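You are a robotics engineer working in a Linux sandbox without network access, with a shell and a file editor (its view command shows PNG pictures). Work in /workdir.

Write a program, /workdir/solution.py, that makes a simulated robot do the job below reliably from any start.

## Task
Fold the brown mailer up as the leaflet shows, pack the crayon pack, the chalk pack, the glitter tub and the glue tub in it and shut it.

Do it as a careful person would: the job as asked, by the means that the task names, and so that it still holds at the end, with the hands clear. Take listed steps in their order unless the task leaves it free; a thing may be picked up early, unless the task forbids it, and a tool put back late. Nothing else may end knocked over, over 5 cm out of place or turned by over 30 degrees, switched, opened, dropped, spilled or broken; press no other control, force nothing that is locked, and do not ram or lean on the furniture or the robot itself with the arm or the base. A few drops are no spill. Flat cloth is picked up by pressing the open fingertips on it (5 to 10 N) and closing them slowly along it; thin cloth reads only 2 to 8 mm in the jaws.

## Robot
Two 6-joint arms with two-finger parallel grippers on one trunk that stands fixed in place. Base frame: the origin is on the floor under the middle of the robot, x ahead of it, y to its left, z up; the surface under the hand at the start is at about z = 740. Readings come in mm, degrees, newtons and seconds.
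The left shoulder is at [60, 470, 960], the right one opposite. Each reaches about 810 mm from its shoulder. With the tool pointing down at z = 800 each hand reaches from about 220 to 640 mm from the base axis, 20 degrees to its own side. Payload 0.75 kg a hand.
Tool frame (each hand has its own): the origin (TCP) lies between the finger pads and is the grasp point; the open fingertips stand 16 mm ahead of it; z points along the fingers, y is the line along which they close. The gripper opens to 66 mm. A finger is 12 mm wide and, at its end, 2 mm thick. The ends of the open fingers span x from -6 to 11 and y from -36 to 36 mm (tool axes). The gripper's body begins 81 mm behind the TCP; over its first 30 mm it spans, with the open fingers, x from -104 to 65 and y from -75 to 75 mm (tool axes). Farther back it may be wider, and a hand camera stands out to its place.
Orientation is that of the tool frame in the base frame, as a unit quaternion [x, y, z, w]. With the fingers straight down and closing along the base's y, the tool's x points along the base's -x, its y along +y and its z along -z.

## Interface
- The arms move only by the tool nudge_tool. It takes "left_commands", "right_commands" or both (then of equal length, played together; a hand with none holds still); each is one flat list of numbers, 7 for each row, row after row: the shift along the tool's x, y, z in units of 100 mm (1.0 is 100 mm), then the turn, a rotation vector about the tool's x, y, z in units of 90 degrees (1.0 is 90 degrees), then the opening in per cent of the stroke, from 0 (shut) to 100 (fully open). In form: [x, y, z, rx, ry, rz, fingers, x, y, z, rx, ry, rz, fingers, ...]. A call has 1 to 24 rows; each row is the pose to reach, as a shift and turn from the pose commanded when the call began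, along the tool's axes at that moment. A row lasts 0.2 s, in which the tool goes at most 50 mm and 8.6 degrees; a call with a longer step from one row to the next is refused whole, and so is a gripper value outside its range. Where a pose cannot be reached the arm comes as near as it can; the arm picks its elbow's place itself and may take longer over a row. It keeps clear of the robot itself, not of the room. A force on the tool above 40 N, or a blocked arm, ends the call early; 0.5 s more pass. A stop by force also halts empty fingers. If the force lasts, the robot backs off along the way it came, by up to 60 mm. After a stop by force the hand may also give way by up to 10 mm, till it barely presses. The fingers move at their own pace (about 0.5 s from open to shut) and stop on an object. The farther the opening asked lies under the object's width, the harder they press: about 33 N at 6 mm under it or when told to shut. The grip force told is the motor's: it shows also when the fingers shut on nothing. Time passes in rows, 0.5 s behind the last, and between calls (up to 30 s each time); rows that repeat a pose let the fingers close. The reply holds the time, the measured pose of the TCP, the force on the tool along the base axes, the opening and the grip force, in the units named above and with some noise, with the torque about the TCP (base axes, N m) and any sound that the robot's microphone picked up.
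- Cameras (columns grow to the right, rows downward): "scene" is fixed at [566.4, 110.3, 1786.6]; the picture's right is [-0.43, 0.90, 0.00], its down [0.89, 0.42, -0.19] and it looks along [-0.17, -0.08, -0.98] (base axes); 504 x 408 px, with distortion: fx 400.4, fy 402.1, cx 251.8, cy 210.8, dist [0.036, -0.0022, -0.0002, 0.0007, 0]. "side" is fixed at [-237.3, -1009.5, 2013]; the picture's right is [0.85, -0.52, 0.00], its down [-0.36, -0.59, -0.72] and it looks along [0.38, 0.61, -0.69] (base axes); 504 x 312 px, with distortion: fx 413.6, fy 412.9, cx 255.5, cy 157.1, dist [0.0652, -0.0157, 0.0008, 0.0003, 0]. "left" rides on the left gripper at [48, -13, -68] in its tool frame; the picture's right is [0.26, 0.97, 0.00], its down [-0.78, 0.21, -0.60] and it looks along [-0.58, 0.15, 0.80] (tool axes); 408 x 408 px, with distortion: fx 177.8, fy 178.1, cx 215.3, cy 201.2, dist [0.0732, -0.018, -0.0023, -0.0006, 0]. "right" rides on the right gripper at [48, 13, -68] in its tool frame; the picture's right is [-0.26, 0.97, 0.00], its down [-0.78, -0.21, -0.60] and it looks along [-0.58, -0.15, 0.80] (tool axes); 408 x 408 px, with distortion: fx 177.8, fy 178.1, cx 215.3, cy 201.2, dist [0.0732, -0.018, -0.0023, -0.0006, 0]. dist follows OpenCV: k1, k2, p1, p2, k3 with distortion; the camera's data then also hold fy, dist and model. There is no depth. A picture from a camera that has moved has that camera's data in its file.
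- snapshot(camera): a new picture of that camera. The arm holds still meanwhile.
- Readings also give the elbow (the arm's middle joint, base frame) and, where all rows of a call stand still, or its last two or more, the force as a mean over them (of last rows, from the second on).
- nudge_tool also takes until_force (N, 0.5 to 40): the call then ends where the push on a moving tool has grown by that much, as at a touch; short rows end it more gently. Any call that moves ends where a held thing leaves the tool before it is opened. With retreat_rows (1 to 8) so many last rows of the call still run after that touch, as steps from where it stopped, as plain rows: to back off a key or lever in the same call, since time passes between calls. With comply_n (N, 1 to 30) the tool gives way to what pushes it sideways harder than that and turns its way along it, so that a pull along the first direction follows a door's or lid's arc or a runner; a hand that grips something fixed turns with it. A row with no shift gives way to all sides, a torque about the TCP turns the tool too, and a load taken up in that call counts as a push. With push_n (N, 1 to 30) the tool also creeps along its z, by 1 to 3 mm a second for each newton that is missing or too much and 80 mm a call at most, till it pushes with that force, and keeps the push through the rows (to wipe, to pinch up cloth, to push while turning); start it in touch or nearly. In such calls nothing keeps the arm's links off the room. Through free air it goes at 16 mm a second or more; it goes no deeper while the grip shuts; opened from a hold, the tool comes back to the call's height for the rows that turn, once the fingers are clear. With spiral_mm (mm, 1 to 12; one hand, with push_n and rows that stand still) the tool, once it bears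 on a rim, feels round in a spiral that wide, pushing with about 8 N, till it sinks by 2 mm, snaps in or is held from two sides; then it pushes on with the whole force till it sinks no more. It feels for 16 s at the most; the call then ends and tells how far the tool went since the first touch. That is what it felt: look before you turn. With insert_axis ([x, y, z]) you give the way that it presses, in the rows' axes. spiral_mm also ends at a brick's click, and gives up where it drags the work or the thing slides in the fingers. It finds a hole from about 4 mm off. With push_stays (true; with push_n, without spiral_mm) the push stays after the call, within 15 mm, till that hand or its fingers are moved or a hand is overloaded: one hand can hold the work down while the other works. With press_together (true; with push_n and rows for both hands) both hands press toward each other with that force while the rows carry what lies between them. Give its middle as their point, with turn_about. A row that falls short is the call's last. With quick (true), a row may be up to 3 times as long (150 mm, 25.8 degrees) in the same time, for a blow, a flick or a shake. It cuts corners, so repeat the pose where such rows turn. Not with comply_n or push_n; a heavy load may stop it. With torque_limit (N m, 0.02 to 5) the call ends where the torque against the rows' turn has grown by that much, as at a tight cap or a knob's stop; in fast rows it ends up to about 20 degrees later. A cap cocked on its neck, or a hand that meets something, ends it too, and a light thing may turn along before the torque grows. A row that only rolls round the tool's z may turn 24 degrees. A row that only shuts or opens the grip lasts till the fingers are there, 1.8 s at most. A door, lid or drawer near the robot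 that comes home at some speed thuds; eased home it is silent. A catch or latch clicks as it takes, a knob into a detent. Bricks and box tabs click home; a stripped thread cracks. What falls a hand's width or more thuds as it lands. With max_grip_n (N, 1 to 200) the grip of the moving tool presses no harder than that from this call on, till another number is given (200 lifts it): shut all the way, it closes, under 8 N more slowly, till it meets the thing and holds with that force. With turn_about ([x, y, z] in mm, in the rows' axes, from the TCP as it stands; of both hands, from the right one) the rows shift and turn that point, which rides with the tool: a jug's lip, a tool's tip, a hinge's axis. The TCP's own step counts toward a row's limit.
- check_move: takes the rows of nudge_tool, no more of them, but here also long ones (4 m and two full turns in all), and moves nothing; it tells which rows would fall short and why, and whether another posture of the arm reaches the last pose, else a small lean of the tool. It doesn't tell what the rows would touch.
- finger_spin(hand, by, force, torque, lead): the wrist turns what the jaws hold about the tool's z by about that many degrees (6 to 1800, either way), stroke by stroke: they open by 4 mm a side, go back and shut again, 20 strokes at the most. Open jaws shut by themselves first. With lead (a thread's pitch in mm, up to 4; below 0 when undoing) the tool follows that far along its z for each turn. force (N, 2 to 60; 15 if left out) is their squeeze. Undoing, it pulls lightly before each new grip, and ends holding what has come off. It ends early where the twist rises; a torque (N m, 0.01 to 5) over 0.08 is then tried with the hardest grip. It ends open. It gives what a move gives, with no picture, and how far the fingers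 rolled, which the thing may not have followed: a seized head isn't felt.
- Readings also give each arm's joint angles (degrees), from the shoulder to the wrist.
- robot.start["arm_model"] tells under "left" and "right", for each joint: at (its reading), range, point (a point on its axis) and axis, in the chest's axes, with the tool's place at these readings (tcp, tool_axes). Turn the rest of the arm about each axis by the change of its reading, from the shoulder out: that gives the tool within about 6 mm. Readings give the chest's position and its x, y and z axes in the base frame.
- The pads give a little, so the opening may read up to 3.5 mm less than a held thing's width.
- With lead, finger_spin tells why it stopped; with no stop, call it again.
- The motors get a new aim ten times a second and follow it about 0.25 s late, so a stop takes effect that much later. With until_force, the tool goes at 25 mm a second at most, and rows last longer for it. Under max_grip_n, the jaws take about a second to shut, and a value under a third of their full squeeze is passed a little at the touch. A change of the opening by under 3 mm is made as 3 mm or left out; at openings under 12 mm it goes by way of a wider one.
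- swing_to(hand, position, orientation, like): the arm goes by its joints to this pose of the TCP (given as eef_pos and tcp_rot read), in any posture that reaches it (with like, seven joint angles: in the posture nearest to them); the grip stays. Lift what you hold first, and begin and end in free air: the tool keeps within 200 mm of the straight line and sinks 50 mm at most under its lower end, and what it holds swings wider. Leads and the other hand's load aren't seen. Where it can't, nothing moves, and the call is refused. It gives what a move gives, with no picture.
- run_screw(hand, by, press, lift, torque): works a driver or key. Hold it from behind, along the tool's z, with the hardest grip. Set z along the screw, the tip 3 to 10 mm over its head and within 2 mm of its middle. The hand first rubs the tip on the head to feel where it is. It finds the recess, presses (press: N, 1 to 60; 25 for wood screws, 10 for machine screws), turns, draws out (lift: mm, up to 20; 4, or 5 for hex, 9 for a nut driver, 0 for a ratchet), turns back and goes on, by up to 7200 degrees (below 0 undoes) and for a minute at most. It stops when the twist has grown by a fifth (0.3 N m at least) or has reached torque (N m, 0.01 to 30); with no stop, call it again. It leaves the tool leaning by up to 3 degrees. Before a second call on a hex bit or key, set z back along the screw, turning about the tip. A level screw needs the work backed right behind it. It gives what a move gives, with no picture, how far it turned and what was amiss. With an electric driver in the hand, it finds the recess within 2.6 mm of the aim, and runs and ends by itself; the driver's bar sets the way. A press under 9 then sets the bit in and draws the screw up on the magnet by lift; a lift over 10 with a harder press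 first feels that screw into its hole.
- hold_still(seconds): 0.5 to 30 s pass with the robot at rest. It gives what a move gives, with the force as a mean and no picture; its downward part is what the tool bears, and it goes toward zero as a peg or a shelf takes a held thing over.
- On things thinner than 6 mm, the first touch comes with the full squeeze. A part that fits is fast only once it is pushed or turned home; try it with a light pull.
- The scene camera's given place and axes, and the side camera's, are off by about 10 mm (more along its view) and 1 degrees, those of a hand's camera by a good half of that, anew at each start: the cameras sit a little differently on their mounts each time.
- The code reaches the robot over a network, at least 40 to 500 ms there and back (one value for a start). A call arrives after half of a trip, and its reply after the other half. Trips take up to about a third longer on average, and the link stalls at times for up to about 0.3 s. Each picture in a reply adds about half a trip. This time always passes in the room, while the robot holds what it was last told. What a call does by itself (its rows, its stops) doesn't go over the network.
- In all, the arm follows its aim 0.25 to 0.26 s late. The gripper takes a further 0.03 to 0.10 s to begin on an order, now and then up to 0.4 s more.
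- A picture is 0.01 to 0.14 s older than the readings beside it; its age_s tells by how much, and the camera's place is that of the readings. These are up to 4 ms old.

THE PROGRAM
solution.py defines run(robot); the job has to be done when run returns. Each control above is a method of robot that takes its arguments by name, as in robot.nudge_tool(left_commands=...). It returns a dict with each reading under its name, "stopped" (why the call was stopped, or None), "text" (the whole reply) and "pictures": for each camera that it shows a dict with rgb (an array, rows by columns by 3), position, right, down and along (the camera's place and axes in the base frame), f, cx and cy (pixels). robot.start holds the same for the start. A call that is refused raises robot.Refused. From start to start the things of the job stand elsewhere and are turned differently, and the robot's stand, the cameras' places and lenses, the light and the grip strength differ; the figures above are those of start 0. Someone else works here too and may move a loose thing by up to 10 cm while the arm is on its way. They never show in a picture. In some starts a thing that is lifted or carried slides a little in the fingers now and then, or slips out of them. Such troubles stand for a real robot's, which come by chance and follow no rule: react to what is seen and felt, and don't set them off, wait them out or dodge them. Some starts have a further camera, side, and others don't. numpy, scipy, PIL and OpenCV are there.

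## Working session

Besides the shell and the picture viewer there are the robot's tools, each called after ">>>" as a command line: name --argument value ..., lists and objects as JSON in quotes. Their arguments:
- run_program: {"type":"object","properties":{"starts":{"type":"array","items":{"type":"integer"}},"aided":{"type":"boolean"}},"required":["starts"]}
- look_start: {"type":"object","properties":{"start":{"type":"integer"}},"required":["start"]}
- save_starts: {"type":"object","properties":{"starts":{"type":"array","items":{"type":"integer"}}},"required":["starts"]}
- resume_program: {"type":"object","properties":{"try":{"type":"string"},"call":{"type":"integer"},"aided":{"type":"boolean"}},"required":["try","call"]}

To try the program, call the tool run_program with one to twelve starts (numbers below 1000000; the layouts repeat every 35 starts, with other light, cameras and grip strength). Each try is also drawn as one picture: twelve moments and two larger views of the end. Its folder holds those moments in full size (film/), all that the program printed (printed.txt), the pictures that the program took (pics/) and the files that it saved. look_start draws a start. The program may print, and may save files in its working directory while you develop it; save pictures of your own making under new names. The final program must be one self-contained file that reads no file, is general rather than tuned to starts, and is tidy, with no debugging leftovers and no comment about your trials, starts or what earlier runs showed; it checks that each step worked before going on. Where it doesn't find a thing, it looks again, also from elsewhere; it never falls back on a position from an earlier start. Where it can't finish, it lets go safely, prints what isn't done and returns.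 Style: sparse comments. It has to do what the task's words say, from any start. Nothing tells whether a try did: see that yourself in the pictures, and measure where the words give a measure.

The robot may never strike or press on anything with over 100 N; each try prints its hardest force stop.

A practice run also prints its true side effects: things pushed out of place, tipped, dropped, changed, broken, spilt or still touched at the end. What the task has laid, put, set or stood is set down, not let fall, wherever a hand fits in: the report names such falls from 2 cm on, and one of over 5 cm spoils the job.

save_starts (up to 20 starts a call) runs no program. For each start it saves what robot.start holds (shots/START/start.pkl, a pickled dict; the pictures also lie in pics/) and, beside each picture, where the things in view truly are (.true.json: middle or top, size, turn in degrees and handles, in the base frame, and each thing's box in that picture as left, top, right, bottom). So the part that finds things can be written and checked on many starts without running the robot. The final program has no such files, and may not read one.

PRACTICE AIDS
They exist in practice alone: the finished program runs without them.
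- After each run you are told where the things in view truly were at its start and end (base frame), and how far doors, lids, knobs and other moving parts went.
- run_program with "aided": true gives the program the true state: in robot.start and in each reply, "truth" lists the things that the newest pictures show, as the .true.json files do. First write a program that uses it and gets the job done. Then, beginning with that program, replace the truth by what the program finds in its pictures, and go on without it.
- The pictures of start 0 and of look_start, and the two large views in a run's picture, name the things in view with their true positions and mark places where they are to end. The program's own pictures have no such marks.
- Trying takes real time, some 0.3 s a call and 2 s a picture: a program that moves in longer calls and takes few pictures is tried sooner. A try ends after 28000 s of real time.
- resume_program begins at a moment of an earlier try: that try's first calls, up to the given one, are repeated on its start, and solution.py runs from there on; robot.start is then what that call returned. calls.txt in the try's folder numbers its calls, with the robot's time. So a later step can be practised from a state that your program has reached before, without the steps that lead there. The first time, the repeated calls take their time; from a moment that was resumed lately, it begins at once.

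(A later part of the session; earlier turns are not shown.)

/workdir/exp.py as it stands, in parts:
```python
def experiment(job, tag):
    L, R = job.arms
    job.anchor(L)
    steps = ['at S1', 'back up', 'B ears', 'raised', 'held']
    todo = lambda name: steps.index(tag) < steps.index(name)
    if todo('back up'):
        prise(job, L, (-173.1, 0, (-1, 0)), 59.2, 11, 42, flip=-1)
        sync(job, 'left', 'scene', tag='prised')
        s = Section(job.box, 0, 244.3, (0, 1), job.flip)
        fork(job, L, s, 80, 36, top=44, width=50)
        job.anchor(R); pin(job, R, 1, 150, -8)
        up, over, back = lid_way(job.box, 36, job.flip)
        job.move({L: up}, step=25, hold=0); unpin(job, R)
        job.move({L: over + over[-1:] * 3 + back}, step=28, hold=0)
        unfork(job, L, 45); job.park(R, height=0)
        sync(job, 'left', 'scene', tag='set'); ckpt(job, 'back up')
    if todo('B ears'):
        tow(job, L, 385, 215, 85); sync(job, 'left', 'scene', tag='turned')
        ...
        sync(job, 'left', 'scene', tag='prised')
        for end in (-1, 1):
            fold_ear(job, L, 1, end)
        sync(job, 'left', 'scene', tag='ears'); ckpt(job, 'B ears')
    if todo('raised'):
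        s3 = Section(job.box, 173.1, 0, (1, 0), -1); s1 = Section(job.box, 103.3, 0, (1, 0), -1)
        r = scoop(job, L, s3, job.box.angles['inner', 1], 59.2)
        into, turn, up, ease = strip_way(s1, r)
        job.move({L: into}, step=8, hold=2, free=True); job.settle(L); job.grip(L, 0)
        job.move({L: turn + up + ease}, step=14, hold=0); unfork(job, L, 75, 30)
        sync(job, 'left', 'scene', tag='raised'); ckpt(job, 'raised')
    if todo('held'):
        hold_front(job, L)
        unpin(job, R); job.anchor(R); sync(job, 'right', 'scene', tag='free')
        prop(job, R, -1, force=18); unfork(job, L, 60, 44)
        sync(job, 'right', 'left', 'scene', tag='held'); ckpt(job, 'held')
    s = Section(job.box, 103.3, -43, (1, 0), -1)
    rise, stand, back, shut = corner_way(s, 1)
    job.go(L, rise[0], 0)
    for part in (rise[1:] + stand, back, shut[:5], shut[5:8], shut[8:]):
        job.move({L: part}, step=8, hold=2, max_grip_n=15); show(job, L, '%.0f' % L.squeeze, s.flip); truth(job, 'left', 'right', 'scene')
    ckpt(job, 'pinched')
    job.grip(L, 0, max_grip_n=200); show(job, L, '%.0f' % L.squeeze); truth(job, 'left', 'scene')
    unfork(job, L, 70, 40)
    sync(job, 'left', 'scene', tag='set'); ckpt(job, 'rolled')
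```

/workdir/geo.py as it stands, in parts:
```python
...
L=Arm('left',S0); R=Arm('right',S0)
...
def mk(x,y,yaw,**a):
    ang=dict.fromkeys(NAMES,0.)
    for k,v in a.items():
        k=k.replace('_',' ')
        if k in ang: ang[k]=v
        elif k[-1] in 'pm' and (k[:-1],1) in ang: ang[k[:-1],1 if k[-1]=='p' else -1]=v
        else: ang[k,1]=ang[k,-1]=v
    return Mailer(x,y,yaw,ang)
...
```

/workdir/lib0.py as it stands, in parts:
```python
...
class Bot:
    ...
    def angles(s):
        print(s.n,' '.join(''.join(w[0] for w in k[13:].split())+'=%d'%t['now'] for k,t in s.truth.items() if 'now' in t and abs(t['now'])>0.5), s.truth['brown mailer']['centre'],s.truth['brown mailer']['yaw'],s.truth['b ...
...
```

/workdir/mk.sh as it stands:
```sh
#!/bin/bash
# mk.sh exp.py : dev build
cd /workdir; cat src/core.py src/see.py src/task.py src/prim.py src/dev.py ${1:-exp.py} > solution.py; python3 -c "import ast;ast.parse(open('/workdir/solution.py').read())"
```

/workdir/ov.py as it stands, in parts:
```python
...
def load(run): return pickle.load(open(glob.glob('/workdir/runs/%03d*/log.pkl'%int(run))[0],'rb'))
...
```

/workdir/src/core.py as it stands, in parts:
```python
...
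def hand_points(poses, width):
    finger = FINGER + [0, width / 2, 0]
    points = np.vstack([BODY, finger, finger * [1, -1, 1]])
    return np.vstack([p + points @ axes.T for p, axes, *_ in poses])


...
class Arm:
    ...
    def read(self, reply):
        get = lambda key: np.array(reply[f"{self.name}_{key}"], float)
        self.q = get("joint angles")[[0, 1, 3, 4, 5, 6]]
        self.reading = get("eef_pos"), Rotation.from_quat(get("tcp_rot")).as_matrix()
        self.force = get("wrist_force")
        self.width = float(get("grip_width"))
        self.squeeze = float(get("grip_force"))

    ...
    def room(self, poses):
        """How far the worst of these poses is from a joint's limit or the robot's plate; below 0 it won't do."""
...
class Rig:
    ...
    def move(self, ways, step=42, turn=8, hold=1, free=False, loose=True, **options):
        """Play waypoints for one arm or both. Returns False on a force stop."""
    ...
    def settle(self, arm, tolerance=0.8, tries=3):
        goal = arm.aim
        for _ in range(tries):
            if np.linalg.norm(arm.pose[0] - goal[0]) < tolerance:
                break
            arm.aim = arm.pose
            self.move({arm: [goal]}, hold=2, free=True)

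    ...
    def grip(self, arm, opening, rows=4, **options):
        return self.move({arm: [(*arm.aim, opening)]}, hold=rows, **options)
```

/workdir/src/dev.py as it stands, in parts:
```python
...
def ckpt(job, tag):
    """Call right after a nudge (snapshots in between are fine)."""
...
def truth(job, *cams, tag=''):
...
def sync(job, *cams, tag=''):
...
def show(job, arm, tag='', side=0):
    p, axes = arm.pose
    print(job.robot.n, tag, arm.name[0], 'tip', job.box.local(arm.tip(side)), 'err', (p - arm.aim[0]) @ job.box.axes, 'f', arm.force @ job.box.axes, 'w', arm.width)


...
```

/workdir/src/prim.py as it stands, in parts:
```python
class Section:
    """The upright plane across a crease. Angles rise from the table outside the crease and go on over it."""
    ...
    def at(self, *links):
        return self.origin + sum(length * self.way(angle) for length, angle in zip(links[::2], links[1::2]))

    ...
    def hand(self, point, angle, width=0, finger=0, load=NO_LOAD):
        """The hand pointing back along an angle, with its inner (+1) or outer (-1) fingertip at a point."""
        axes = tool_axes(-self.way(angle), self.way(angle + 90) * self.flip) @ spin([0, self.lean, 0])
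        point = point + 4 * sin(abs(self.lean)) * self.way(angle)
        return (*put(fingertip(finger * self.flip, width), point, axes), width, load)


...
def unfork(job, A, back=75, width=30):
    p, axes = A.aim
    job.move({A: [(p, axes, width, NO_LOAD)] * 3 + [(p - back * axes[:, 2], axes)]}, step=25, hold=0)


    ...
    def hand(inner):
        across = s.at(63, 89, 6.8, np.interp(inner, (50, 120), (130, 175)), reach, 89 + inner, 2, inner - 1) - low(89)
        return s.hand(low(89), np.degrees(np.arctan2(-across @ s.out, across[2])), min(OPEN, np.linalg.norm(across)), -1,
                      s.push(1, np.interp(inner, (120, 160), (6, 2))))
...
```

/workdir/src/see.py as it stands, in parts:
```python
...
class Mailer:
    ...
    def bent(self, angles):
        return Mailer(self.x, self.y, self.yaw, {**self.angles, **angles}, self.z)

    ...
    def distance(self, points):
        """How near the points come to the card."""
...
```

```bash
cd /workdir && cat geo.py | head -40; ls runs/053_start27/ck_* runs/058_start27/ck_* runs/059_start27/ck_*
```

```text
# dev: collision + station search.  exec(open('geo.py').read())
import pickle
exec(open('/workdir/solution.py').read())
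S0=pickle.load(open('/workdir/shots/0/start.pkl','rb'))
L=Arm('left',S0); R=Arm('right',S0)
def _box(x0,x1,y0,y1,z0,z1,d=7):
    g=np.stack(np.meshgrid(*[np.linspace(a,b,max(2,int(abs(b-a)/d)+1)) for a,b in ((x0,x1),(y0,y1),(z0,z1))],indexing='ij'),-1)
    m=np.ones(g.shape[:3],bool); m[1:-1,1:-1,1:-1]=False
    return g[m]
PARTS=dict(rail=_box(-28,28,-75,75,-110,-78),body=_box(-35,35,-30,30,-230,-110),d405=np.vstack([_box(-125,-60,-22,22,-150,-97),_box(-104,-28,-15,15,-125,-97)]),cam=_box(28,68,-25,25,-95,-68))
def finger(side,w,h0=0):
    P=[]
    for h in np.arange(h0,95,4.):
        hh=min(h,74); yi=0.1*hh; yo=np.interp(h,(0,36,56,76),(2.3,18,25,28))
        P.append(_box(-0.7-0.365*hh,9.3+0.2*hh,side*(w/2+yi),side*(w/2+yo),16-h,16-h,5))
    return np.vstack(P)
def card_dist(box,P):
    out={}
    for name,axes,origin,(corner,_,normal,_) in zip(NAMES,*box.frames(),SIDES):
        l=(P-origin)@axes
        d=np.maximum((l[:,:2]@normal.T-(corner*normal).sum(1)).max(1),0)
        out[name]=(np.hypot(d,np.maximum(np.abs(l[:,2])-2.5,0))).min()
    return out
def clear(box,pose,h0=None,thr=12):
    p,axes,w=pose[0],pose[1],(pose[2] if len(pose)>2 else 66)
    parts=dict(PARTS)
    if h0 is not None: parts.update({'f+':finger(1,w,h0),'f-':finger(-1,w,h0)})
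    s=[]
    for k,Q in parts.items():
        P=p+Q@axes.T
        if P[:,2].min()-TABLE<thr: s.append('%s/table %.0f'%(k,P[:,2].min()-TABLE))
        s+=['%s/%s %.0f'%(k,n if isinstance(n,str) else n[0]+'+-'[n[1]<0],d) for n,d in card_dist(box,P).items() if d<(thr if k[0]!='f' else 2)]
    return ', '.join(s)
def mk(x,y,yaw,**a):
    ang=dict.fromkeys(NAMES,0.)
    for k,v in a.items():
        k=k.replace('_',' ')
        if k in ang: ang[k]=v
        elif k[-1] in 'pm' and (k[:-1],1) in ang: ang[k[:-1],1 if k[-1]=='p' else -1]=v
        else: ang[k,1]=ang[k,-1]=v
runs/053_start27/ck_000274.90_1648.pkl
runs/053_start27/ck_000342.50_1684.pkl
runs/053_start27/ck_000365.40_1512.pkl
runs/053_start27/ck_000404.30_1645.pkl
runs/058_start27/ck_000432.20_1590.pkl
runs/058_start27/ck_000470.50_1633.pkl
runs/058_start27/ck_000499.10_1518.pkl
runs/058_start27/ck_000526.50_1531.pkl
runs/058_start27/ck_000536.60_1543.pkl
runs/059_start27/ck_000500.80_1517.pkl
```

```bash
cd /workdir && cat > t.py <<'E'
exec(open('geo.py').read())
st=pickle.load(open('runs/053_start27/ck_000274.90_1648.pkl','rb'))
L.cal=st['arms'][0]['cal']; flip=st['job']['flip']
for x in (331,335):
  box=mk(x+2,234,-85.7,front=80,tuck=62,innerm=16)
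  s=Section(box,0,244.3,(0,1),flip)
  for top,a in ((44,80),(38,80),(38,72)):
    p=s.hand(s.at(top+22,a),a+3,50)
    print(x,top,a,L.room([p]),box.distance(hand_points([p],66)),box.distance(hand_points([p],50)), L.room([s.hand(s.at(36,a),a+3,50)]))
E
python3 t.py
```

```text
331 44 80 2.9982089750467793 21.22233498420828 16.077292186974006 4.106395122213243
331 38 80 3.440902939508277 17.484972012090243 11.074184171979148 4.106395122213243
331 38 72 -1 23.382144391956036 15.840011224039753 -1
335 44 80 -1 21.22233498420828 16.077292186974006 2.1932010815075813
335 38 80 0.6373191933261495 17.484972012090243 11.074184171979148 2.1932010815075813
335 38 72 -1 23.382144391956036 15.840011224039753 -1
```

```bash
cd /workdir && sed -i 's/fork(job, L, s, 80, 36, top=44, width=50)/fork(job, L, s, 84, 36, top=42, width=56)/' exp.py && ./mk.sh
```

```text
(no output)
```

>>> resume_program --try "053_start27" --call 137 --aided true

```text
start 27: the program ran to its end; ended at 548 s after 138 calls; force stops 1, the hardest at 56 N; side effects: kit box left back ear is still touched; kit box right inner is still touched; kit box left side is still touched; picture: runs/061_start27/film.png
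truly, at the start (base frame, mm): brown mailer middle [369.0, 146.0, 741.0], turned -89.0 degrees; crayon pack middle [561.0, -310.0, 753.0], turned -171.0 degrees; brown mailer inside top [373.0, 146.0, 743.0], turned -89.0 degrees; chalk pack middle [481.0, -317.0, 753.0], turned -176.0 degrees; glitter tub middle [551.0, -210.0, 756.0], turned -174.0 degrees; glue tub middle [472.0, -218.0, 756.0], turned -174.0 degrees; brown mailer right outer wall middle [371.0, 11.0, 741.0], turned to 0.0 degrees (shut 90.0, open 0.0); brown mailer right wall top middle [372.0, -23.0, 741.0], turned to 0.0 degrees (shut 90.0, open 0.0); brown mailer right front ear middle [280.0, 17.0, 741.0], turned to -0.0 degrees (shut 90.0, open 0.0); brown mailer right inner wall middle [373.0, -58.0, 741.0], turned to 0.0 degrees (shut 90.0, open 0.0); brown mailer right back ear middle [463.0, 21.0, 741.0], turned to 0.0 degrees (shut 90.0, open 0.0); brown mailer front wall middle [276.0, 145.0, 741.0], turned to 0.0 degrees (shut 90.0, open 0.0); brown mailer back wall middle [462.0, 148.0, 741.0], turned to -0.0 degrees (shut 90.0, open 0.0); brown mailer right lid wing middle [556.0, 34.0, 741.0], turned to 0.0 degrees (shut 90.0, open 0.0); brown mailer lid middle [553.0, 150.0, 741.0], turned to -0.0 degrees (shut 90.0, open 0.0); brown mailer left outer wall middle [366.0, 281.0, 741.0], turned to 0.0 degrees (shut 90.0, open 0.0)
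truly, at the end (base frame, mm): brown mailer middle [387.0, 211.0, 741.0], turned 82.0 degrees; crayon pack middle [561.0, -310.0, 753.0], turned -171.0 degrees; brown mailer inside top [383.0, 212.0, 743.0], turned 82.0 degrees; chalk pack middle [481.0, -317.0, 753.0], turned -176.0 degrees; glitter tub middle [551.0, -210.0, 756.0], turned -174.0 degrees; glue tub middle [472.0, -218.0, 756.0], turned -174.0 degrees; brown mailer left back ear middle [308.0, 94.0, 772.0], turned to 5.7 degrees (shut 90.0, open 0.0); brown mailer left outer wall middle [368.0, 78.0, 741.0], turned to -0.0 degrees (shut 90.0, open 0.0); brown mailer left wall top middle [363.0, 43.0, 742.0], turned to 1.2 degrees (shut 90.0, open 0.0); brown mailer right inner wall middle [398.0, 283.0, 804.0], turned to 8.9 degrees (shut 90.0, open 0.0); brown mailer right wall top middle [403.0, 317.0, 805.0], turned to 89.8 degrees (shut 90.0, open 0.0); brown mailer right front ear middle [438.0, 300.0, 774.0], turned to 99.4 degrees (shut 90.0, open 0.0); brown mailer left inner wall middle [358.0, 11.0, 751.0], turned to 16.4 degrees (shut 90.0, open 0.0); brown mailer right outer wall middle [403.0, 317.0, 773.0], turned to 83.7 degrees (shut 90.0, open 0.0); brown mailer right back ear middle [366.0, 316.0, 774.0], turned to 88.7 degrees (shut 90.0, open 0.0); brown mailer left front ear middle [433.0, 76.0, 772.0], turned to -1.0 degrees (shut 90.0, open 0.0)
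truly, parts that move: brown mailer right outer wall turns from 90 (shut) to 0 (open) degrees: 0 at the start, -0.1 to 90.7 on the way, 83.7 at the end; brown mailer right wall top turns from 90 (shut) to 0 (open) degrees: 0 at the start, 0 to 109.5 on the way, 89.8 at the end; brown mailer right front ear turns from 90 (shut) to 0 (open) degrees: -0 at the start, -1.1 to 134.8 on the way, 99.4 at the end; brown mailer right inner wall turns from 90 (shut) to 0 (open) degrees: 0 at the start, -14.4 to 42.5 on the way, 8.9 at the end; brown mailer right back ear turns from 90 (shut) to 0 (open) degrees: 0 at the start, -3.3 to 116.9 on the way, 88.7 at the end; brown mailer front wall turns from 90 (shut) to 0 (open) degrees: 0 at the start, 0 to 91.8 on the way, 87 at the end; brown mailer back wall turns from 90 (shut) to 0 (open) degrees: -0 at the start, -0.1 to 86.9 on the way, 86.9 at the end; brown mailer right lid wing turns from 90 (shut) to 0 (open) degrees: 0 at the start, 0 to 0.7 on the way, 0.6 at the end
iw=42 rbe=-1 liw=16 lfe=-1 lbe=-1 | [383.0, 213.0, 742.0] 83.0 0
199 prised rfe=-1 riw=16 rbe=-1 liw=16 lfe=-1 lbe=-1 | [383.0, 213.0, 742.0] 83.0 0
ear 1 -1 14 (-1, 0)
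ear 1 1 3 (1, -20)
208 ears rfe=68 riw=16 rbe=67 rlw=1 liw=16 lfe=-1 lbe=-1 | [383.0, 213.0, 741.0] 83.0 0
CKPT B ears call 209 t 447
226 raised rwt=42 rfe=69 riw=13 rbe=67 rlw=1 liw=16 lwt=1 lfe=-1 lbe=-1 | [381.0, 213.0, 741.0] 84.0 0
CKPT raised call 227 t 484
235 free row=3 rwt=41 rfe=73 rbe=67 fw=91 bw=65 liw=16 lwt=1 lfe=-1 | [381.0, 213.0, 741.0] 84.0 0
246 held rfe=69 fw=81 bw=87 l=7 liw=16 lwt=1 lfe=-1 lbe=6 | [381.0, 213.0, 741.0] 84.0 0
CKPT held call 247 t 513
251 0 l tip [ 95.8 -76.8  73.1] err [  5.7 -12.8  18.5] f [ 8.1 -5.2 18.2] w 27.2
254  row=71 rwt=109 rfe=115 riw=-10 liw=16 lwt=1 lfe=-1 lbe=9 | [386.0, 211.0, 741.0] 82.0 0
255 0 l tip [ 71.1 -46.7 118.7] err [-3.8 -3.3 16.1] f [ 7.6  0.4 17.4] w 61.9
258  row=82 rwt=106 rfe=121 riw=-14 rbe=117 liw=16 lwt=1 lfe=-1 lbe=7 | [386.0, 211.0, 741.0] 82.0 0
259 0 l tip [ 60.1 -45.8  82.1] err [-16.2  -3.   16.7] f [ 1.6  5.  11.8] w 33.8
262  row=90 rwt=96 rfe=133 riw=-4 rbe=90 liw=16 lwt=1 lfe=-1 lbe=7 | [387.0, 211.0, 741.0] 82.0 0
263 0 l tip [ 63.1 -46.5  69.4] err [-16.5  -3.2  16.4] f [ 1.8  8.7 15.7] w 25.9
266  row=90 rwt=96 rfe=133 riw=-4 rbe=90 liw=16 lwt=1 lfe=-1 lbe=6 | [387.0, 211.0, 741.0] 82.0 0
267 0 l tip [ 73.  -47.2  62.3] err [-22.1  -3.5  19.2] f [ 1.1 12.8 29.4] w 11.2
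270  row=91 rwt=88 rfe=134 riw=8 rbe=94 fw=88 liw=16 lwt=1 lbe=6 | [387.0, 211.0, 741.0] 82.0 0
CKPT pinched call 271 t 545
272 25 l tip [ 76.4 -47.5  62.8] err [-24.   -3.7  17.8] f [-1.6  7.2 25.8] w 0.0
274  row=87 rwt=90 rfe=127 riw=9 rbe=89 fw=87 liw=16 lwt=1 lbe=6 | [387.0, 211.0, 741.0] 82.0 0
STOP 275 stopped in row 2 (left hand): the force on the tool passed its limit at 56 N (the readings are from after the 
Traceback (most recent call last):
  File "solution.py", line 1239, in run
    experiment(job, tag)
    ~~~~~~~~~~^^^^^^^^^^
  File "solution.py", line 1286, in experiment
    unfork(job, L, 70, 40)
    ~~~~~~^^^^^^^^^^^^^^^^
  File "solution.py", line 928, in unfork
    job.move({A: [(p, axes, width, NO_LOAD)] * 3 + [(p - back * axes[:, 2], axes)]}, step=25, hold=0)
    ~~~~~~~~^^^^^^^^^^^^^^^^^^^^^^^^^^^^^^^^^^^^^^^^^^^^^^^^^^^^^^^^^^^^^^^^^^^^^^^^^^^^^^^^^^^^^^^^^
  File "solution.py", line 1231, in logged_move
    if not ok: raise Failed('force stop')
               ^^^^^^^^^^^^^^^^^^^^^^^^^^
<run_path>.Failed: force stop
```

```bash
cd /workdir && head -30 runs/061_start27/printed.txt; ls runs/061_start27/pics | tail -30; cat mont.py
```

```text
resumed at S1 gap 0.2
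(array([-2.3,  2.6, -0.3, -1.5,  0.3,  0.2,  0. ]), 74)
bears 18.4
147 closed 4.2 l tip [-168.9    2.5    2.8] err [ 1.7  2.2 -0.2] f [-1.3  5.3 28.7] w 62.3
148 tilt l tip [-167.3    2.9    4.3] err [1.8 2.4 0.4] f [-10.   -4.2  33.6] w 60.1
149  fw=80 liw=42 lfe=-1 tf=62 | [331.0, 234.0, 742.0] -87.0 0
152 prised fw=80 liw=16 lfe=-1 tf=62 | [330.0, 235.0, 742.0] -87.0 0
171 set rfe=-1 rbe=-1 fw=79 bw=74 rlw=1 l=8 lbe=-1 tf=11 | [338.0, 233.0, 741.0] -87.0 0
CKPT back up call 172 t 359
tow 20.0 1 0
181 turned rfe=-1 rbe=-1 fw=81 bw=69 rlw=1 l=7 lfe=-1 tf=11 | [383.0, 213.0, 741.0] 83.0 0
(array([-1.4,  2.6, -0.2, -1.4, -0.1,  0. ,  0. ]), 41)
bears 16.3
194 closed 4.3 l tip [168.8  -9.9   2.3] err [-1.4  0.2 -0.8] f [ 2.6 -0.6 28.4] w 63.0
195 tilt l tip [168.8 -10.6   3.9] err [-0.3 -0.7 -0.1] f [ 9.5  8.2 32.5] w 60.8
196  rwt=1 rfe=-1 riw=42 rbe=-1 liw=16 lfe=-1 lbe=-1 | [383.0, 213.0, 742.0] 83.0 0
199 prised rfe=-1 riw=16 rbe=-1 liw=16 lfe=-1 lbe=-1 | [383.0, 213.0, 742.0] 83.0 0
ear 1 -1 14 (-1, 0)
ear 1 1 3 (1, -20)
208 ears rfe=68 riw=16 rbe=67 rlw=1 liw=16 lfe=-1 lbe=-1 | [383.0, 213.0, 741.0] 83.0 0
CKPT B ears call 209 t 447
226 raised rwt=42 rfe=69 riw=13 rbe=67 rlw=1 liw=16 lwt=1 lfe=-1 lbe=-1 | [381.0, 213.0, 741.0] 84.0 0
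CKPT raised call 227 t 484
235 free row=3 rwt=41 rfe=73 rbe=67 fw=91 bw=65 liw=16 lwt=1 lfe=-1 | [381.0, 213.0, 741.0] 84.0 0
246 held rfe=69 fw=81 bw=87 l=7 liw=16 lwt=1 lfe=-1 lbe=6 | [381.0, 213.0, 741.0] 84.0 0
CKPT held call 247 t 513
251 0 l tip [ 95.8 -76.8  73.1] err [  5.7 -12.8  18.5] f [ 8.1 -5.2 18.2] w 27.2
254  row=71 rwt=109 rfe=115 riw=-10 liw=16 lwt=1 lfe=-1 lbe=9 | [386.0, 211.0, 741.0] 82.0 0
255 0 l tip [ 71.1 -46.7 118.7] err [-3.8 -3.3 16.1] f [ 7.6  0.4 17.4] w 61.9
258  row=82 rwt=106 rfe=121 riw=-14 rbe=117 liw=16 lwt=1 lfe=-1 lbe=7 | [386.0, 211.0, 741.0] 82.0 0
296_scene.json
296_scene.png
298_left.json
298_left.png
299_right.json
299_right.png
300_scene.json
300_scene.png
302_left.json
302_left.png
303_right.json
303_right.png
304_scene.json
304_scene.png
306_left.json
306_left.png
307_right.json
307_right.png
308_scene.json
308_scene.png
310_left.json
310_left.png
311_right.json
311_right.png
312_scene.json
312_scene.png
315_left.json
315_left.png
316_scene.json
316_scene.png
import sys,glob,cv2,numpy as np,os
# mont.py run first last [scale] [cols] [camfilter]
a=sys.argv; run=sorted(glob.glob('runs/*'))[-1] if a[1]=='-' else glob.glob(f'runs/{a[1]}*')[0]
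lo,hi=int(a[2]),int(a[3]); sc=float(a[4]) if len(a)>4 else 1; cols=int(a[5]) if len(a)>5 else 4; flt=a[6].split(',') if len(a)>6 else None
ims=[]
for f in sorted(glob.glob(run+'/pics/*.png'),key=lambda f:int(os.path.basename(f).split('_')[0])):
    b=os.path.basename(f); n=int(b.split('_')[0])
    if lo<=n<=hi and (not flt or b[:-4].split('_')[1] in flt):
        i=cv2.imread(f); i=(255*(i/255.)**0.75).astype(np.uint8)
        c=np.zeros((408,504 if not flt or 'scene' in flt or 'side' in flt else 408,3),np.uint8); c[:i.shape[0],:i.shape[1]]=i
        c=cv2.resize(c,None,fx=sc,fy=sc,interpolation=cv2.INTER_CUBIC); cv2.putText(c,b[:-4],(3,16),0,0.55,(0,255,255),2); ims.append(c)
while len(ims)%cols: ims.append(ims[0]*0)
cv2.imwrite('tmp/a.png',np.vstack([np.hstack(ims[i:i+cols]) for i in range(0,len(ims),cols)]))
```

```bash
cd /workdir && python3 mont.py 061 294 312 0.9 3 left,right,scene
```

```text
(no output)
```

View /workdir/tmp/a.png

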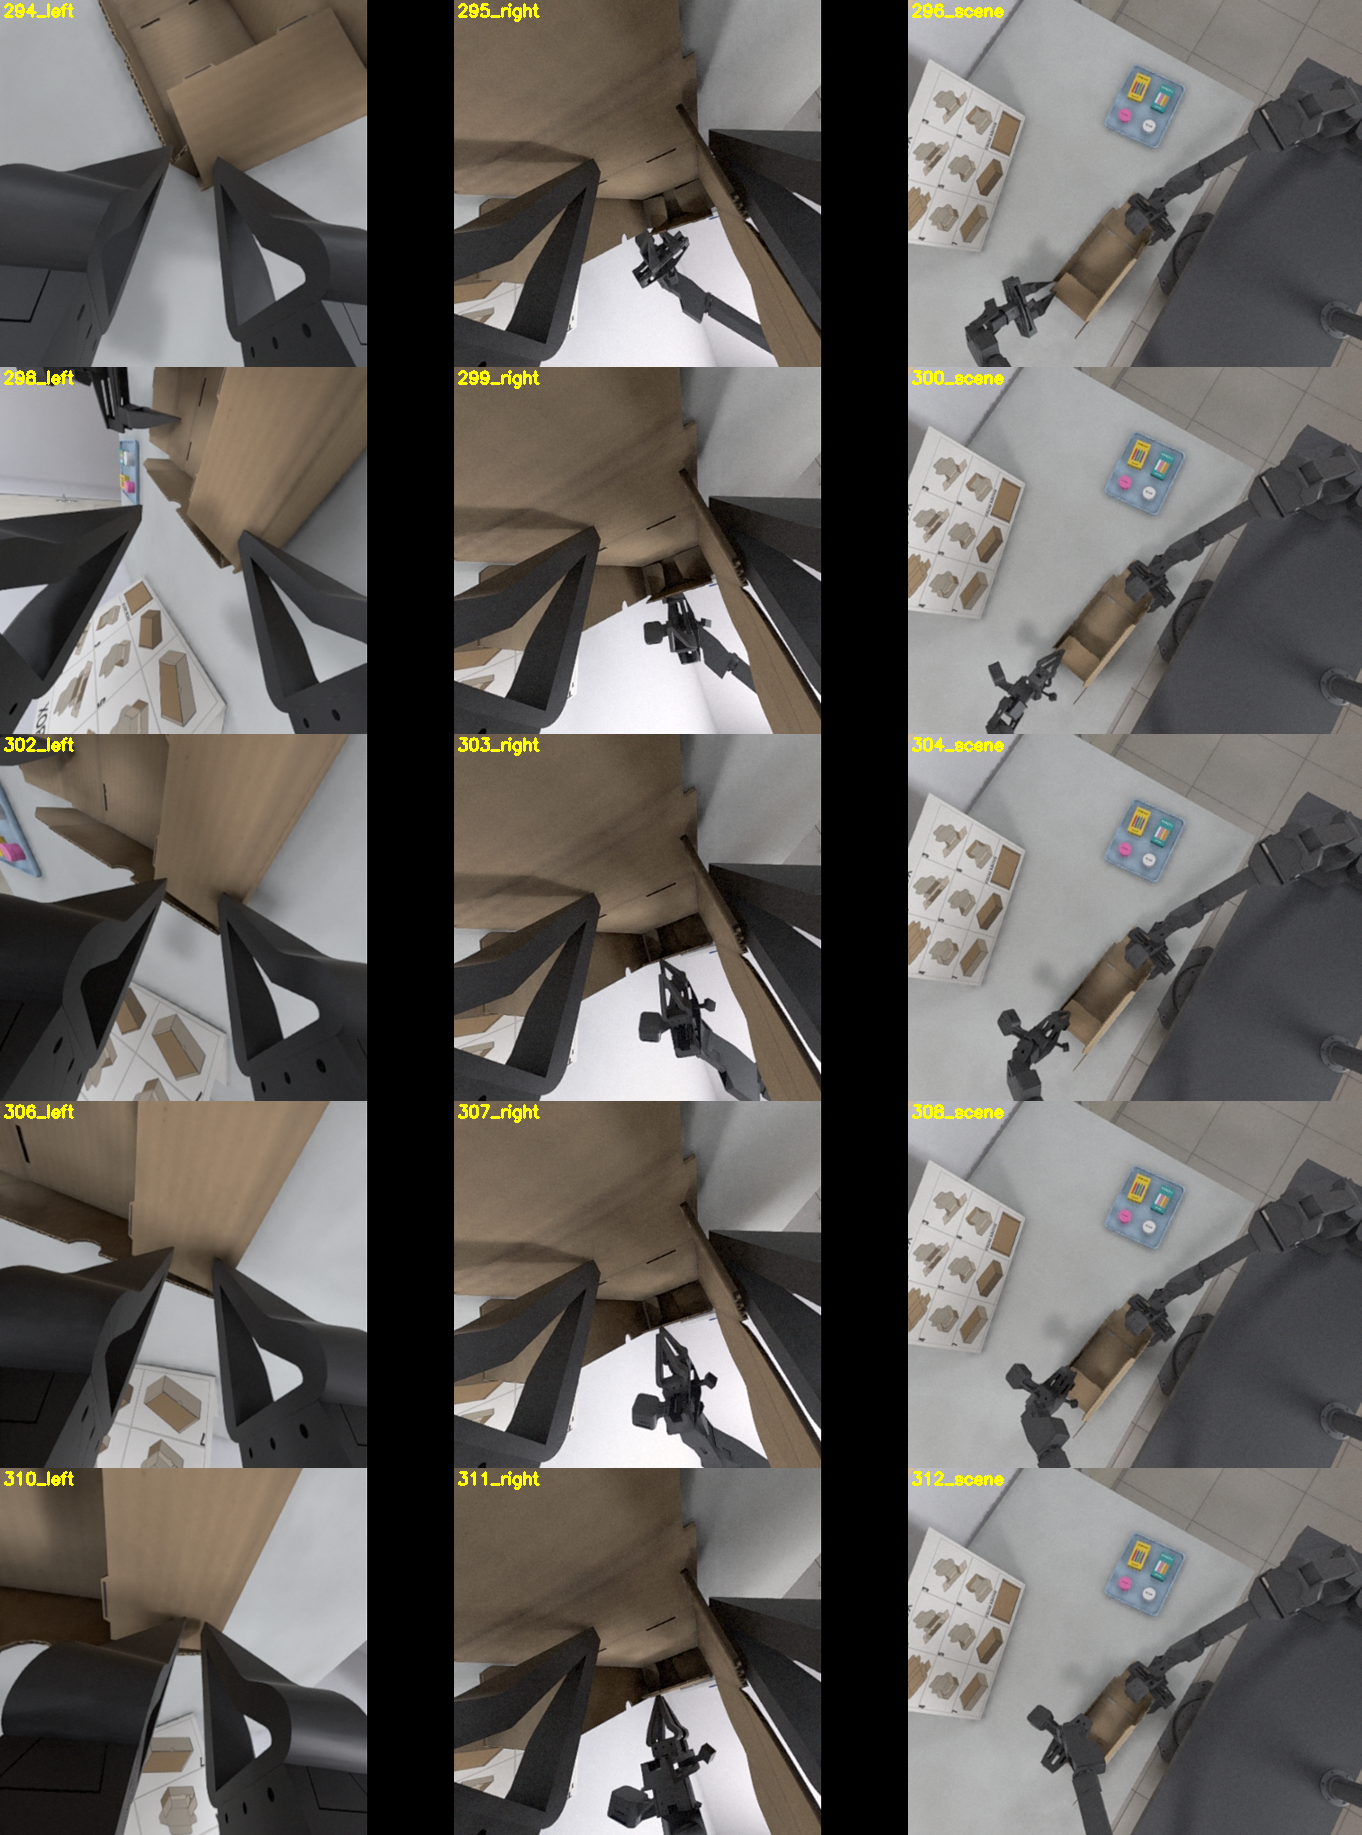

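```bash
cd /workdir && sed -n '/^def experiment/,$p' runs/058_start27/solution.py; sed -n '/^def strip_way/,/^# ====/p' runs/058_start27/solution.py; grep -v '^ear' runs/058_start27/printed.txt | head -24; python3 mont.py 061 255 285 0.7 4 left,scene
```

```text
def experiment(job, tag):
    L, R = job.arms
    job.anchor(L)
    if tag == 'B prised':
        for end in (-1, 1):
            fold_ear(job, L, 1, end)
        sync(job, 'left', 'scene', tag='ears'); ckpt(job, 'B ears')
    if tag in ('B prised', 'B ears'):
        s3 = Section(job.box, 173.1, 0, (1, 0), -1); s1 = Section(job.box, 103.3, 0, (1, 0), -1)
        r = scoop(job, L, s3, job.box.angles['inner', 1], 59.2)
        into, turn, up, ease = strip_way(s1, r); print(L.room(into + turn + up + ease))
        job.move({L: into}, step=8, hold=2, free=True); job.settle(L); show(job, L, 'deep'); truth(job, 'left', 'scene')
        job.grip(L, 0); show(job, L, 'shut'); truth(job, 'left', 'scene')
        job.move({L: turn}, hold=1); show(job, L, 'turned'); truth(job, 'left', 'scene')
        job.move({L: up}, step=14, hold=1); show(job, L, 'up'); truth(job, 'left', 'scene')
        job.move({L: ease}, step=14, hold=0); unfork(job, L, 75, 30)
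        sync(job, 'left', 'scene', tag='raised'); ckpt(job, 'raised')
    if tag != 'held':
        hold_front(job, L)
        unpin(job, R); job.anchor(R); sync(job, 'right', 'scene', tag='free')
        prop(job, R, -1); unfork(job, L, 60, 44)
        sync(job, 'right', 'left', 'scene', tag='held'); ckpt(job, 'held')
    s = Section(job.box, 103.3, -22, (1, 0), -1, 8)
    rise, over, shut = corner_way(s)
    job.go(L, rise[0], 0)
    for part in (rise[1:] + over, shut[:3], shut[3:6], shut[6:8], shut[8:]):
        job.move({L: part}, step=8, hold=3, max_grip_n=15); show(job, L, '%.0f' % L.squeeze, s.flip); truth(job, 'left', 'scene')
    ckpt(job, 'pinched')
    job.grip(L, 0, max_grip_n=200); show(job, L, '%.0f' % L.squeeze); truth(job, 'left', 'scene')
    unfork(job, L, 70, 40)
    sync(job, 'left', 'scene', tag='set'); ckpt(job, 'rolled')
def strip_way(s, r):
    """From a hold on the inner wall: on to the narrow strip beyond it, round the strip's crease and up with the outer wall."""
    held = lambda a, b: s.hand(s.at(69.8, a, r, a + b), a + b + 3, 0)
    deep = lambda d, width: s.hand(s.at(66.4, 22, d, 44), 47, width)
    turn = lambda a, b: s.hand(s.at(63, a, 3.4, a + b), a + b + 8, 0)
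    return ([held(a, 44 - a) for a in (0, 8, 15, 22)] + [deep(r + 3, 13)] * 2 + [deep(0, 13)],
            [turn(a, b) for a, b in zip(np.linspace(22, 14, 10), np.linspace(20, 88, 10))],
            [turn(a, np.interp(a, (14, 85), (88, 45))) for a in np.linspace(14, 85, 11)],
            [turn(a, 42) for a in np.linspace(77, 45, 5)])


# ================================================================ DEV
resumed B prised gap 0.7
206 ears riw=16 rbe=67 rlw=1 liw=16 lfe=-1 lbe=-1 | [384.0, 212.0, 741.0] 84.0 0
CKPT B ears call 207 t 432
30.19198520988551
216 deep l tip [164.5   0.5  25.7] err [-0.3  0.6 -0.7] f [0.4 5.9 2.2] w 13.1
218  row=13 rwt=4 rfe=70 riw=21 rbe=67 low=2 liw=16 lwt=1 lfe=-1 lbe=-1 | [384.0, 212.0, 745.0] 84.0 2
219 shut l tip [163.4  -0.9  27.2] err [-1.5 -0.9  0.8] f [2.5 3.9 0.5] w 2.5
221  row=20 rwt=15 rfe=70 riw=18 rbe=67 low=1 liw=16 lwt=1 lfe=-1 lbe=-1 | [384.0, 212.0, 743.0] 84.0 1
222 turned l tip [164.4  -0.9  22.3] err [ 0.7 -1.   2.2] f [5.6 8.6 7.3] w 2.9
224  row=19 rwt=75 rfe=70 riw=21 rbe=67 liw=16 lwt=1 lfe=-1 lbe=-1 | [384.0, 212.0, 741.0] 84.0 0
225 up l tip [106.1  -1.2  67.4] err [-0.5 -1.2  0.5] f [9.  6.6 3. ] w 2.3
227  row=86 rwt=46 rfe=88 riw=9 rbe=93 low=1 liw=16 lwt=1 lfe=-1 lbe=-1 | [384.0, 212.0, 743.0] 84.0 1
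231 raised row=42 rwt=39 rfe=70 riw=13 rbe=67 liw=16 lwt=1 lfe=-1 lbe=-1 | [383.0, 212.0, 741.0] 84.0 0
CKPT raised call 232 t 470
240 free row=36 rwt=39 rfe=88 riw=13 rbe=67 fw=92 bw=56 liw=16 lwt=1 lfe=-1 | [383.0, 212.0, 741.0] 84.0 0
251 held rfe=71 fw=81 bw=78 l=5 liw=16 lwt=1 lfe=-1 lbe=13 | [383.0, 212.0, 742.0] 85.0 0
CKPT held call 252 t 499
256 0 l tip [ 69.3 -22.6  93.8] err [-0.5 -0.3 -0.9] f [  2.2 -11.4  -7.3] w 59.0
258  row=88 rwt=41 rfe=90 riw=18 rbe=89 low=1 liw=16 lwt=1 lfe=-1 lbe=12 | [383.0, 212.0, 743.0] 84.0 1
259 7 l tip [ 77.8 -22.5  66.8] err [-1.5 -0.4  0.9] f [ 3.   1.  -0.9] w 33.1
261  row=89 rwt=52 rfe=94 riw=46 rbe=90 liw=16 lwt=1 lfe=-1 lbe=12 | [383.0, 211.0, 741.0] 84.0 0
262 6 l tip [ 80.1 -24.   59.5] err [-3.9 -1.9  5.5] f [2.9 5.8 2.1] w 23.4
264  row=91 rwt=37 rfe=95 riw=84 rbe=93 liw=16 lwt=1 lfe=-1 lbe=12 | [384.0, 211.0, 741.0] 84.0 0
265 14 l tip [ 82.2 -24.6  57.2] err [-5.1 -2.5 10.3] f [ 4.2 11.3 23.3] w 19.6
```

View /workdir/tmp/a.png

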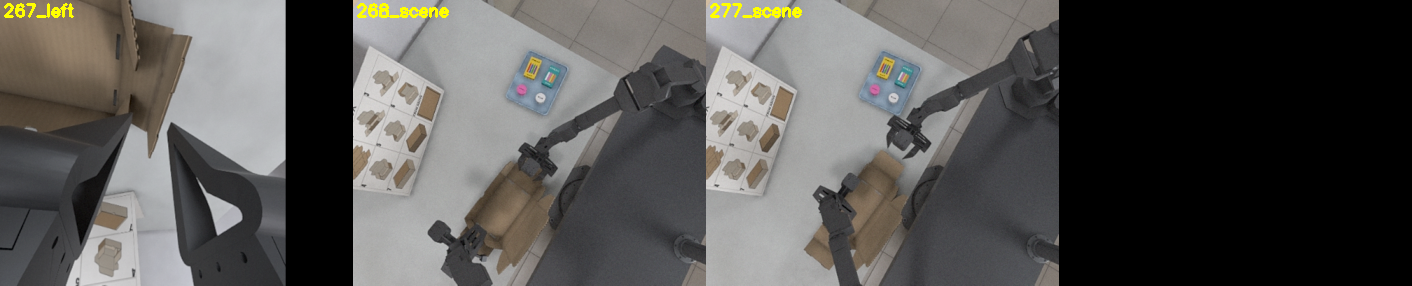

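```bash
cd /workdir && python3 - <<'E'
s=open('exp.py').read()
s=s.replace("""job.settle(L); job.grip(L, 0)
        job.move({L: turn + up + ease}, step=14, hold=0); unfork(job, L, 75, 30)
        sync(job, 'left', 'scene', tag='raised'); ckpt(job, 'raised')
""","""job.settle(L); job.grip(L, 0)
        for part in ([into[-1][:2]], turn, up[:4], up[4:8], up[8:]):
            job.move({L: part}, step=14, hold=0); show(job, L); truth(job, 'left', 'scene')
        job.move({L: ease}, step=14, hold=0); unfork(job, L, 75, 30)
        sync(job, 'left', 'scene', tag='raised'); ckpt(job, 'raised')
        if job.box.angles['outer', 1] < 25: return
""")
open('exp.py','w').write(s)
E
./mk.sh
```

```text
(no output)
```

>>> resume_program --try "061_start27" --call 209 --aided true

```text
start 27: the program ran to its end; ended at 489 s after 32 calls; force stops 0; side effects: kit box left side is still touched; picture: runs/062_start27/film.png
truly, at the start (base frame, mm): brown mailer middle [369.0, 146.0, 741.0], turned -89.0 degrees; crayon pack middle [561.0, -310.0, 753.0], turned -171.0 degrees; brown mailer inside top [373.0, 146.0, 743.0], turned -89.0 degrees; chalk pack middle [481.0, -317.0, 753.0], turned -176.0 degrees; glitter tub middle [551.0, -210.0, 756.0], turned -174.0 degrees; glue tub middle [472.0, -218.0, 756.0], turned -174.0 degrees; brown mailer right outer wall middle [371.0, 11.0, 741.0], turned to 0.0 degrees (shut 90.0, open 0.0); brown mailer right wall top middle [372.0, -23.0, 741.0], turned to 0.0 degrees (shut 90.0, open 0.0); brown mailer right front ear middle [280.0, 17.0, 741.0], turned to -0.0 degrees (shut 90.0, open 0.0); brown mailer right inner wall middle [373.0, -58.0, 741.0], turned to 0.0 degrees (shut 90.0, open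 0.0); brown mailer right back ear middle [463.0, 21.0, 741.0], turned to 0.0 degrees (shut 90.0, open 0.0); brown mailer front wall middle [276.0, 145.0, 741.0], turned to 0.0 degrees (shut 90.0, open 0.0); brown mailer back wall middle [462.0, 148.0, 741.0], turned to -0.0 degrees (shut 90.0, open 0.0); brown mailer right lid wing middle [556.0, 34.0, 741.0], turned to 0.0 degrees (shut 90.0, open 0.0); brown mailer lid middle [553.0, 150.0, 741.0], turned to -0.0 degrees (shut 90.0, open 0.0); brown mailer left outer wall middle [366.0, 281.0, 741.0], turned to 0.0 degrees (shut 90.0, open 0.0)
truly, at the end (base frame, mm): brown mailer middle [381.0, 213.0, 741.0], turned 84.0 degrees; crayon pack middle [561.0, -310.0, 753.0], turned -171.0 degrees; brown mailer inside top [377.0, 214.0, 743.0], turned 84.0 degrees; chalk pack middle [481.0, -317.0, 753.0], turned -176.0 degrees; glitter tub middle [551.0, -210.0, 756.0], turned -174.0 degrees; glue tub middle [472.0, -218.0, 756.0], turned -174.0 degrees; brown mailer left wall top middle [362.0, 44.0, 742.0], turned to 1.0 degrees (shut 90.0, open 0.0); brown mailer left outer wall middle [366.0, 79.0, 741.0], turned to -0.0 degrees (shut 90.0, open 0.0); brown mailer left inner wall middle [359.0, 12.0, 751.0], turned to 16.4 degrees (shut 90.0, open 0.0); brown mailer right inner wall middle [397.0, 360.0, 820.0], turned to 13.2 degrees (shut 90.0, open 0.0); brown mailer left front ear middle [438.0, 79.0, 770.0], turned to -1.0 degrees (shut 90.0, open 0.0); brown mailer left back ear middle [293.0, 95.0, 769.0], turned to -1.2 degrees (shut 90.0, open 0.0); brown mailer right wall top middle [398.0, 364.0, 786.0], turned to 42.8 degrees (shut 90.0, open 0.0); brown mailer right front ear middle [440.0,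 317.0, 778.0], turned to 68.6 degrees (shut 90.0, open 0.0); brown mailer right lid wing middle [288.0, 340.0, 857.0], turned to 0.6 degrees (shut 90.0, open 0.0); brown mailer right back ear middle [342.0, 329.0, 780.0], turned to 66.8 degrees (shut 90.0, open 0.0)
truly, parts that move: brown mailer right outer wall turns from 90 (shut) to 0 (open) degrees: 0 at the start, -0.1 to 84.6 on the way, 48.9 at the end; brown mailer right wall top turns from 90 (shut) to 0 (open) degrees: 0 at the start, 0 to 82.2 on the way, 42.8 at the end; brown mailer right front ear turns from 90 (shut) to 0 (open) degrees: -0 at the start, -1.1 to 95.3 on the way, 68.6 at the end; brown mailer right inner wall turns from 90 (shut) to 0 (open) degrees: 0 at the start, 0 to 42.5 on the way, 13.2 at the end; brown mailer right back ear turns from 90 (shut) to 0 (open) degrees: 0 at the start, -3.3 to 98 on the way, 66.8 at the end; brown mailer front wall turns from 90 (shut) to 0 (open) degrees: 0 at the start, 0 to 88.9 on the way, 80.5 at the end; brown mailer back wall turns from 90 (shut) to 0 (open) degrees: -0 at the start, -0.1 to 85.5 on the way, 69.1 at the end; brown mailer right lid wing turns from 90 (shut) to 0 (open) degrees: 0 at the start, 0 to 0.7 on the way, 0.6 at the end
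resumed B ears gap 0.6
222  l tip [164.   -0.2  26.2] err [-0.9 -0.1 -0.1] f [1.  5.9 3.4] w 2.5
224  row=19 rwt=15 rfe=68 riw=18 rbe=67 low=1 liw=16 lwt=1 lfe=-1 lbe=-1 | [382.0, 213.0, 744.0] 83.0 1
225  l tip [164.1  -0.3  21. ] err [ 0.5 -0.4  1. ] f [5.  6.  4.8] w 2.3
227  row=18 rwt=82 rfe=68 riw=15 rbe=67 liw=16 lwt=1 lfe=-1 lbe=-1 | [382.0, 213.0, 741.0] 83.0 0
228  l tip [153.8  -0.1  39.7] err [ 0.3 -0.2 -1.4] f [6.8 6.3 3.1] w 2.3
230  row=37 rwt=76 rfe=68 riw=11 rbe=67 liw=16 lwt=1 lfe=-1 lbe=-1 | [382.0, 213.0, 742.0] 83.0 0
231  l tip [130.9   0.9  59.5] err [ 1.6  0.8 -1.3] f [7.3 5.  3.2] w 2.3
233  row=64 rwt=61 rfe=79 riw=9 rbe=76 liw=16 lwt=1 lfe=-1 lbe=-1 | [381.0, 213.0, 742.0] 84.0 0
234  l tip [108.8   1.4  65.1] err [ 2.3  1.3 -1.6] f [7.5 4.5 3.4] w 2.2
236  row=85 rwt=49 rfe=88 riw=8 rbe=87 liw=16 lwt=1 lfe=-1 lbe=-1 | [381.0, 213.0, 742.0] 84.0 0
240 raised rwt=43 rfe=69 riw=13 rbe=67 rlw=1 liw=16 lwt=1 lfe=-1 lbe=-1 | [381.0, 213.0, 741.0] 84.0 0
CKPT raised call 241 t 489
```

```bash
cd /workdir && python3 - <<'E'
s=open('exp.py').read()
s=s.replace("""        if job.box.angles['outer', 1] < 25: return
""","")
s=s.replace("""    if todo('held'):
""","""    if todo('held'):
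        job.box = job.box.bent({('outer', 1): 49})
""")
s=s.replace("""    s = Section(job.box, 103.3, -43, (1, 0), -1)
""","""    s = Section(job.box, 103.3, -43, (1, 0), -1); print(job.box.angles['outer', 1])
""")
open('exp.py','w').write(s)
E
./mk.sh
```

```text
(no output)
```

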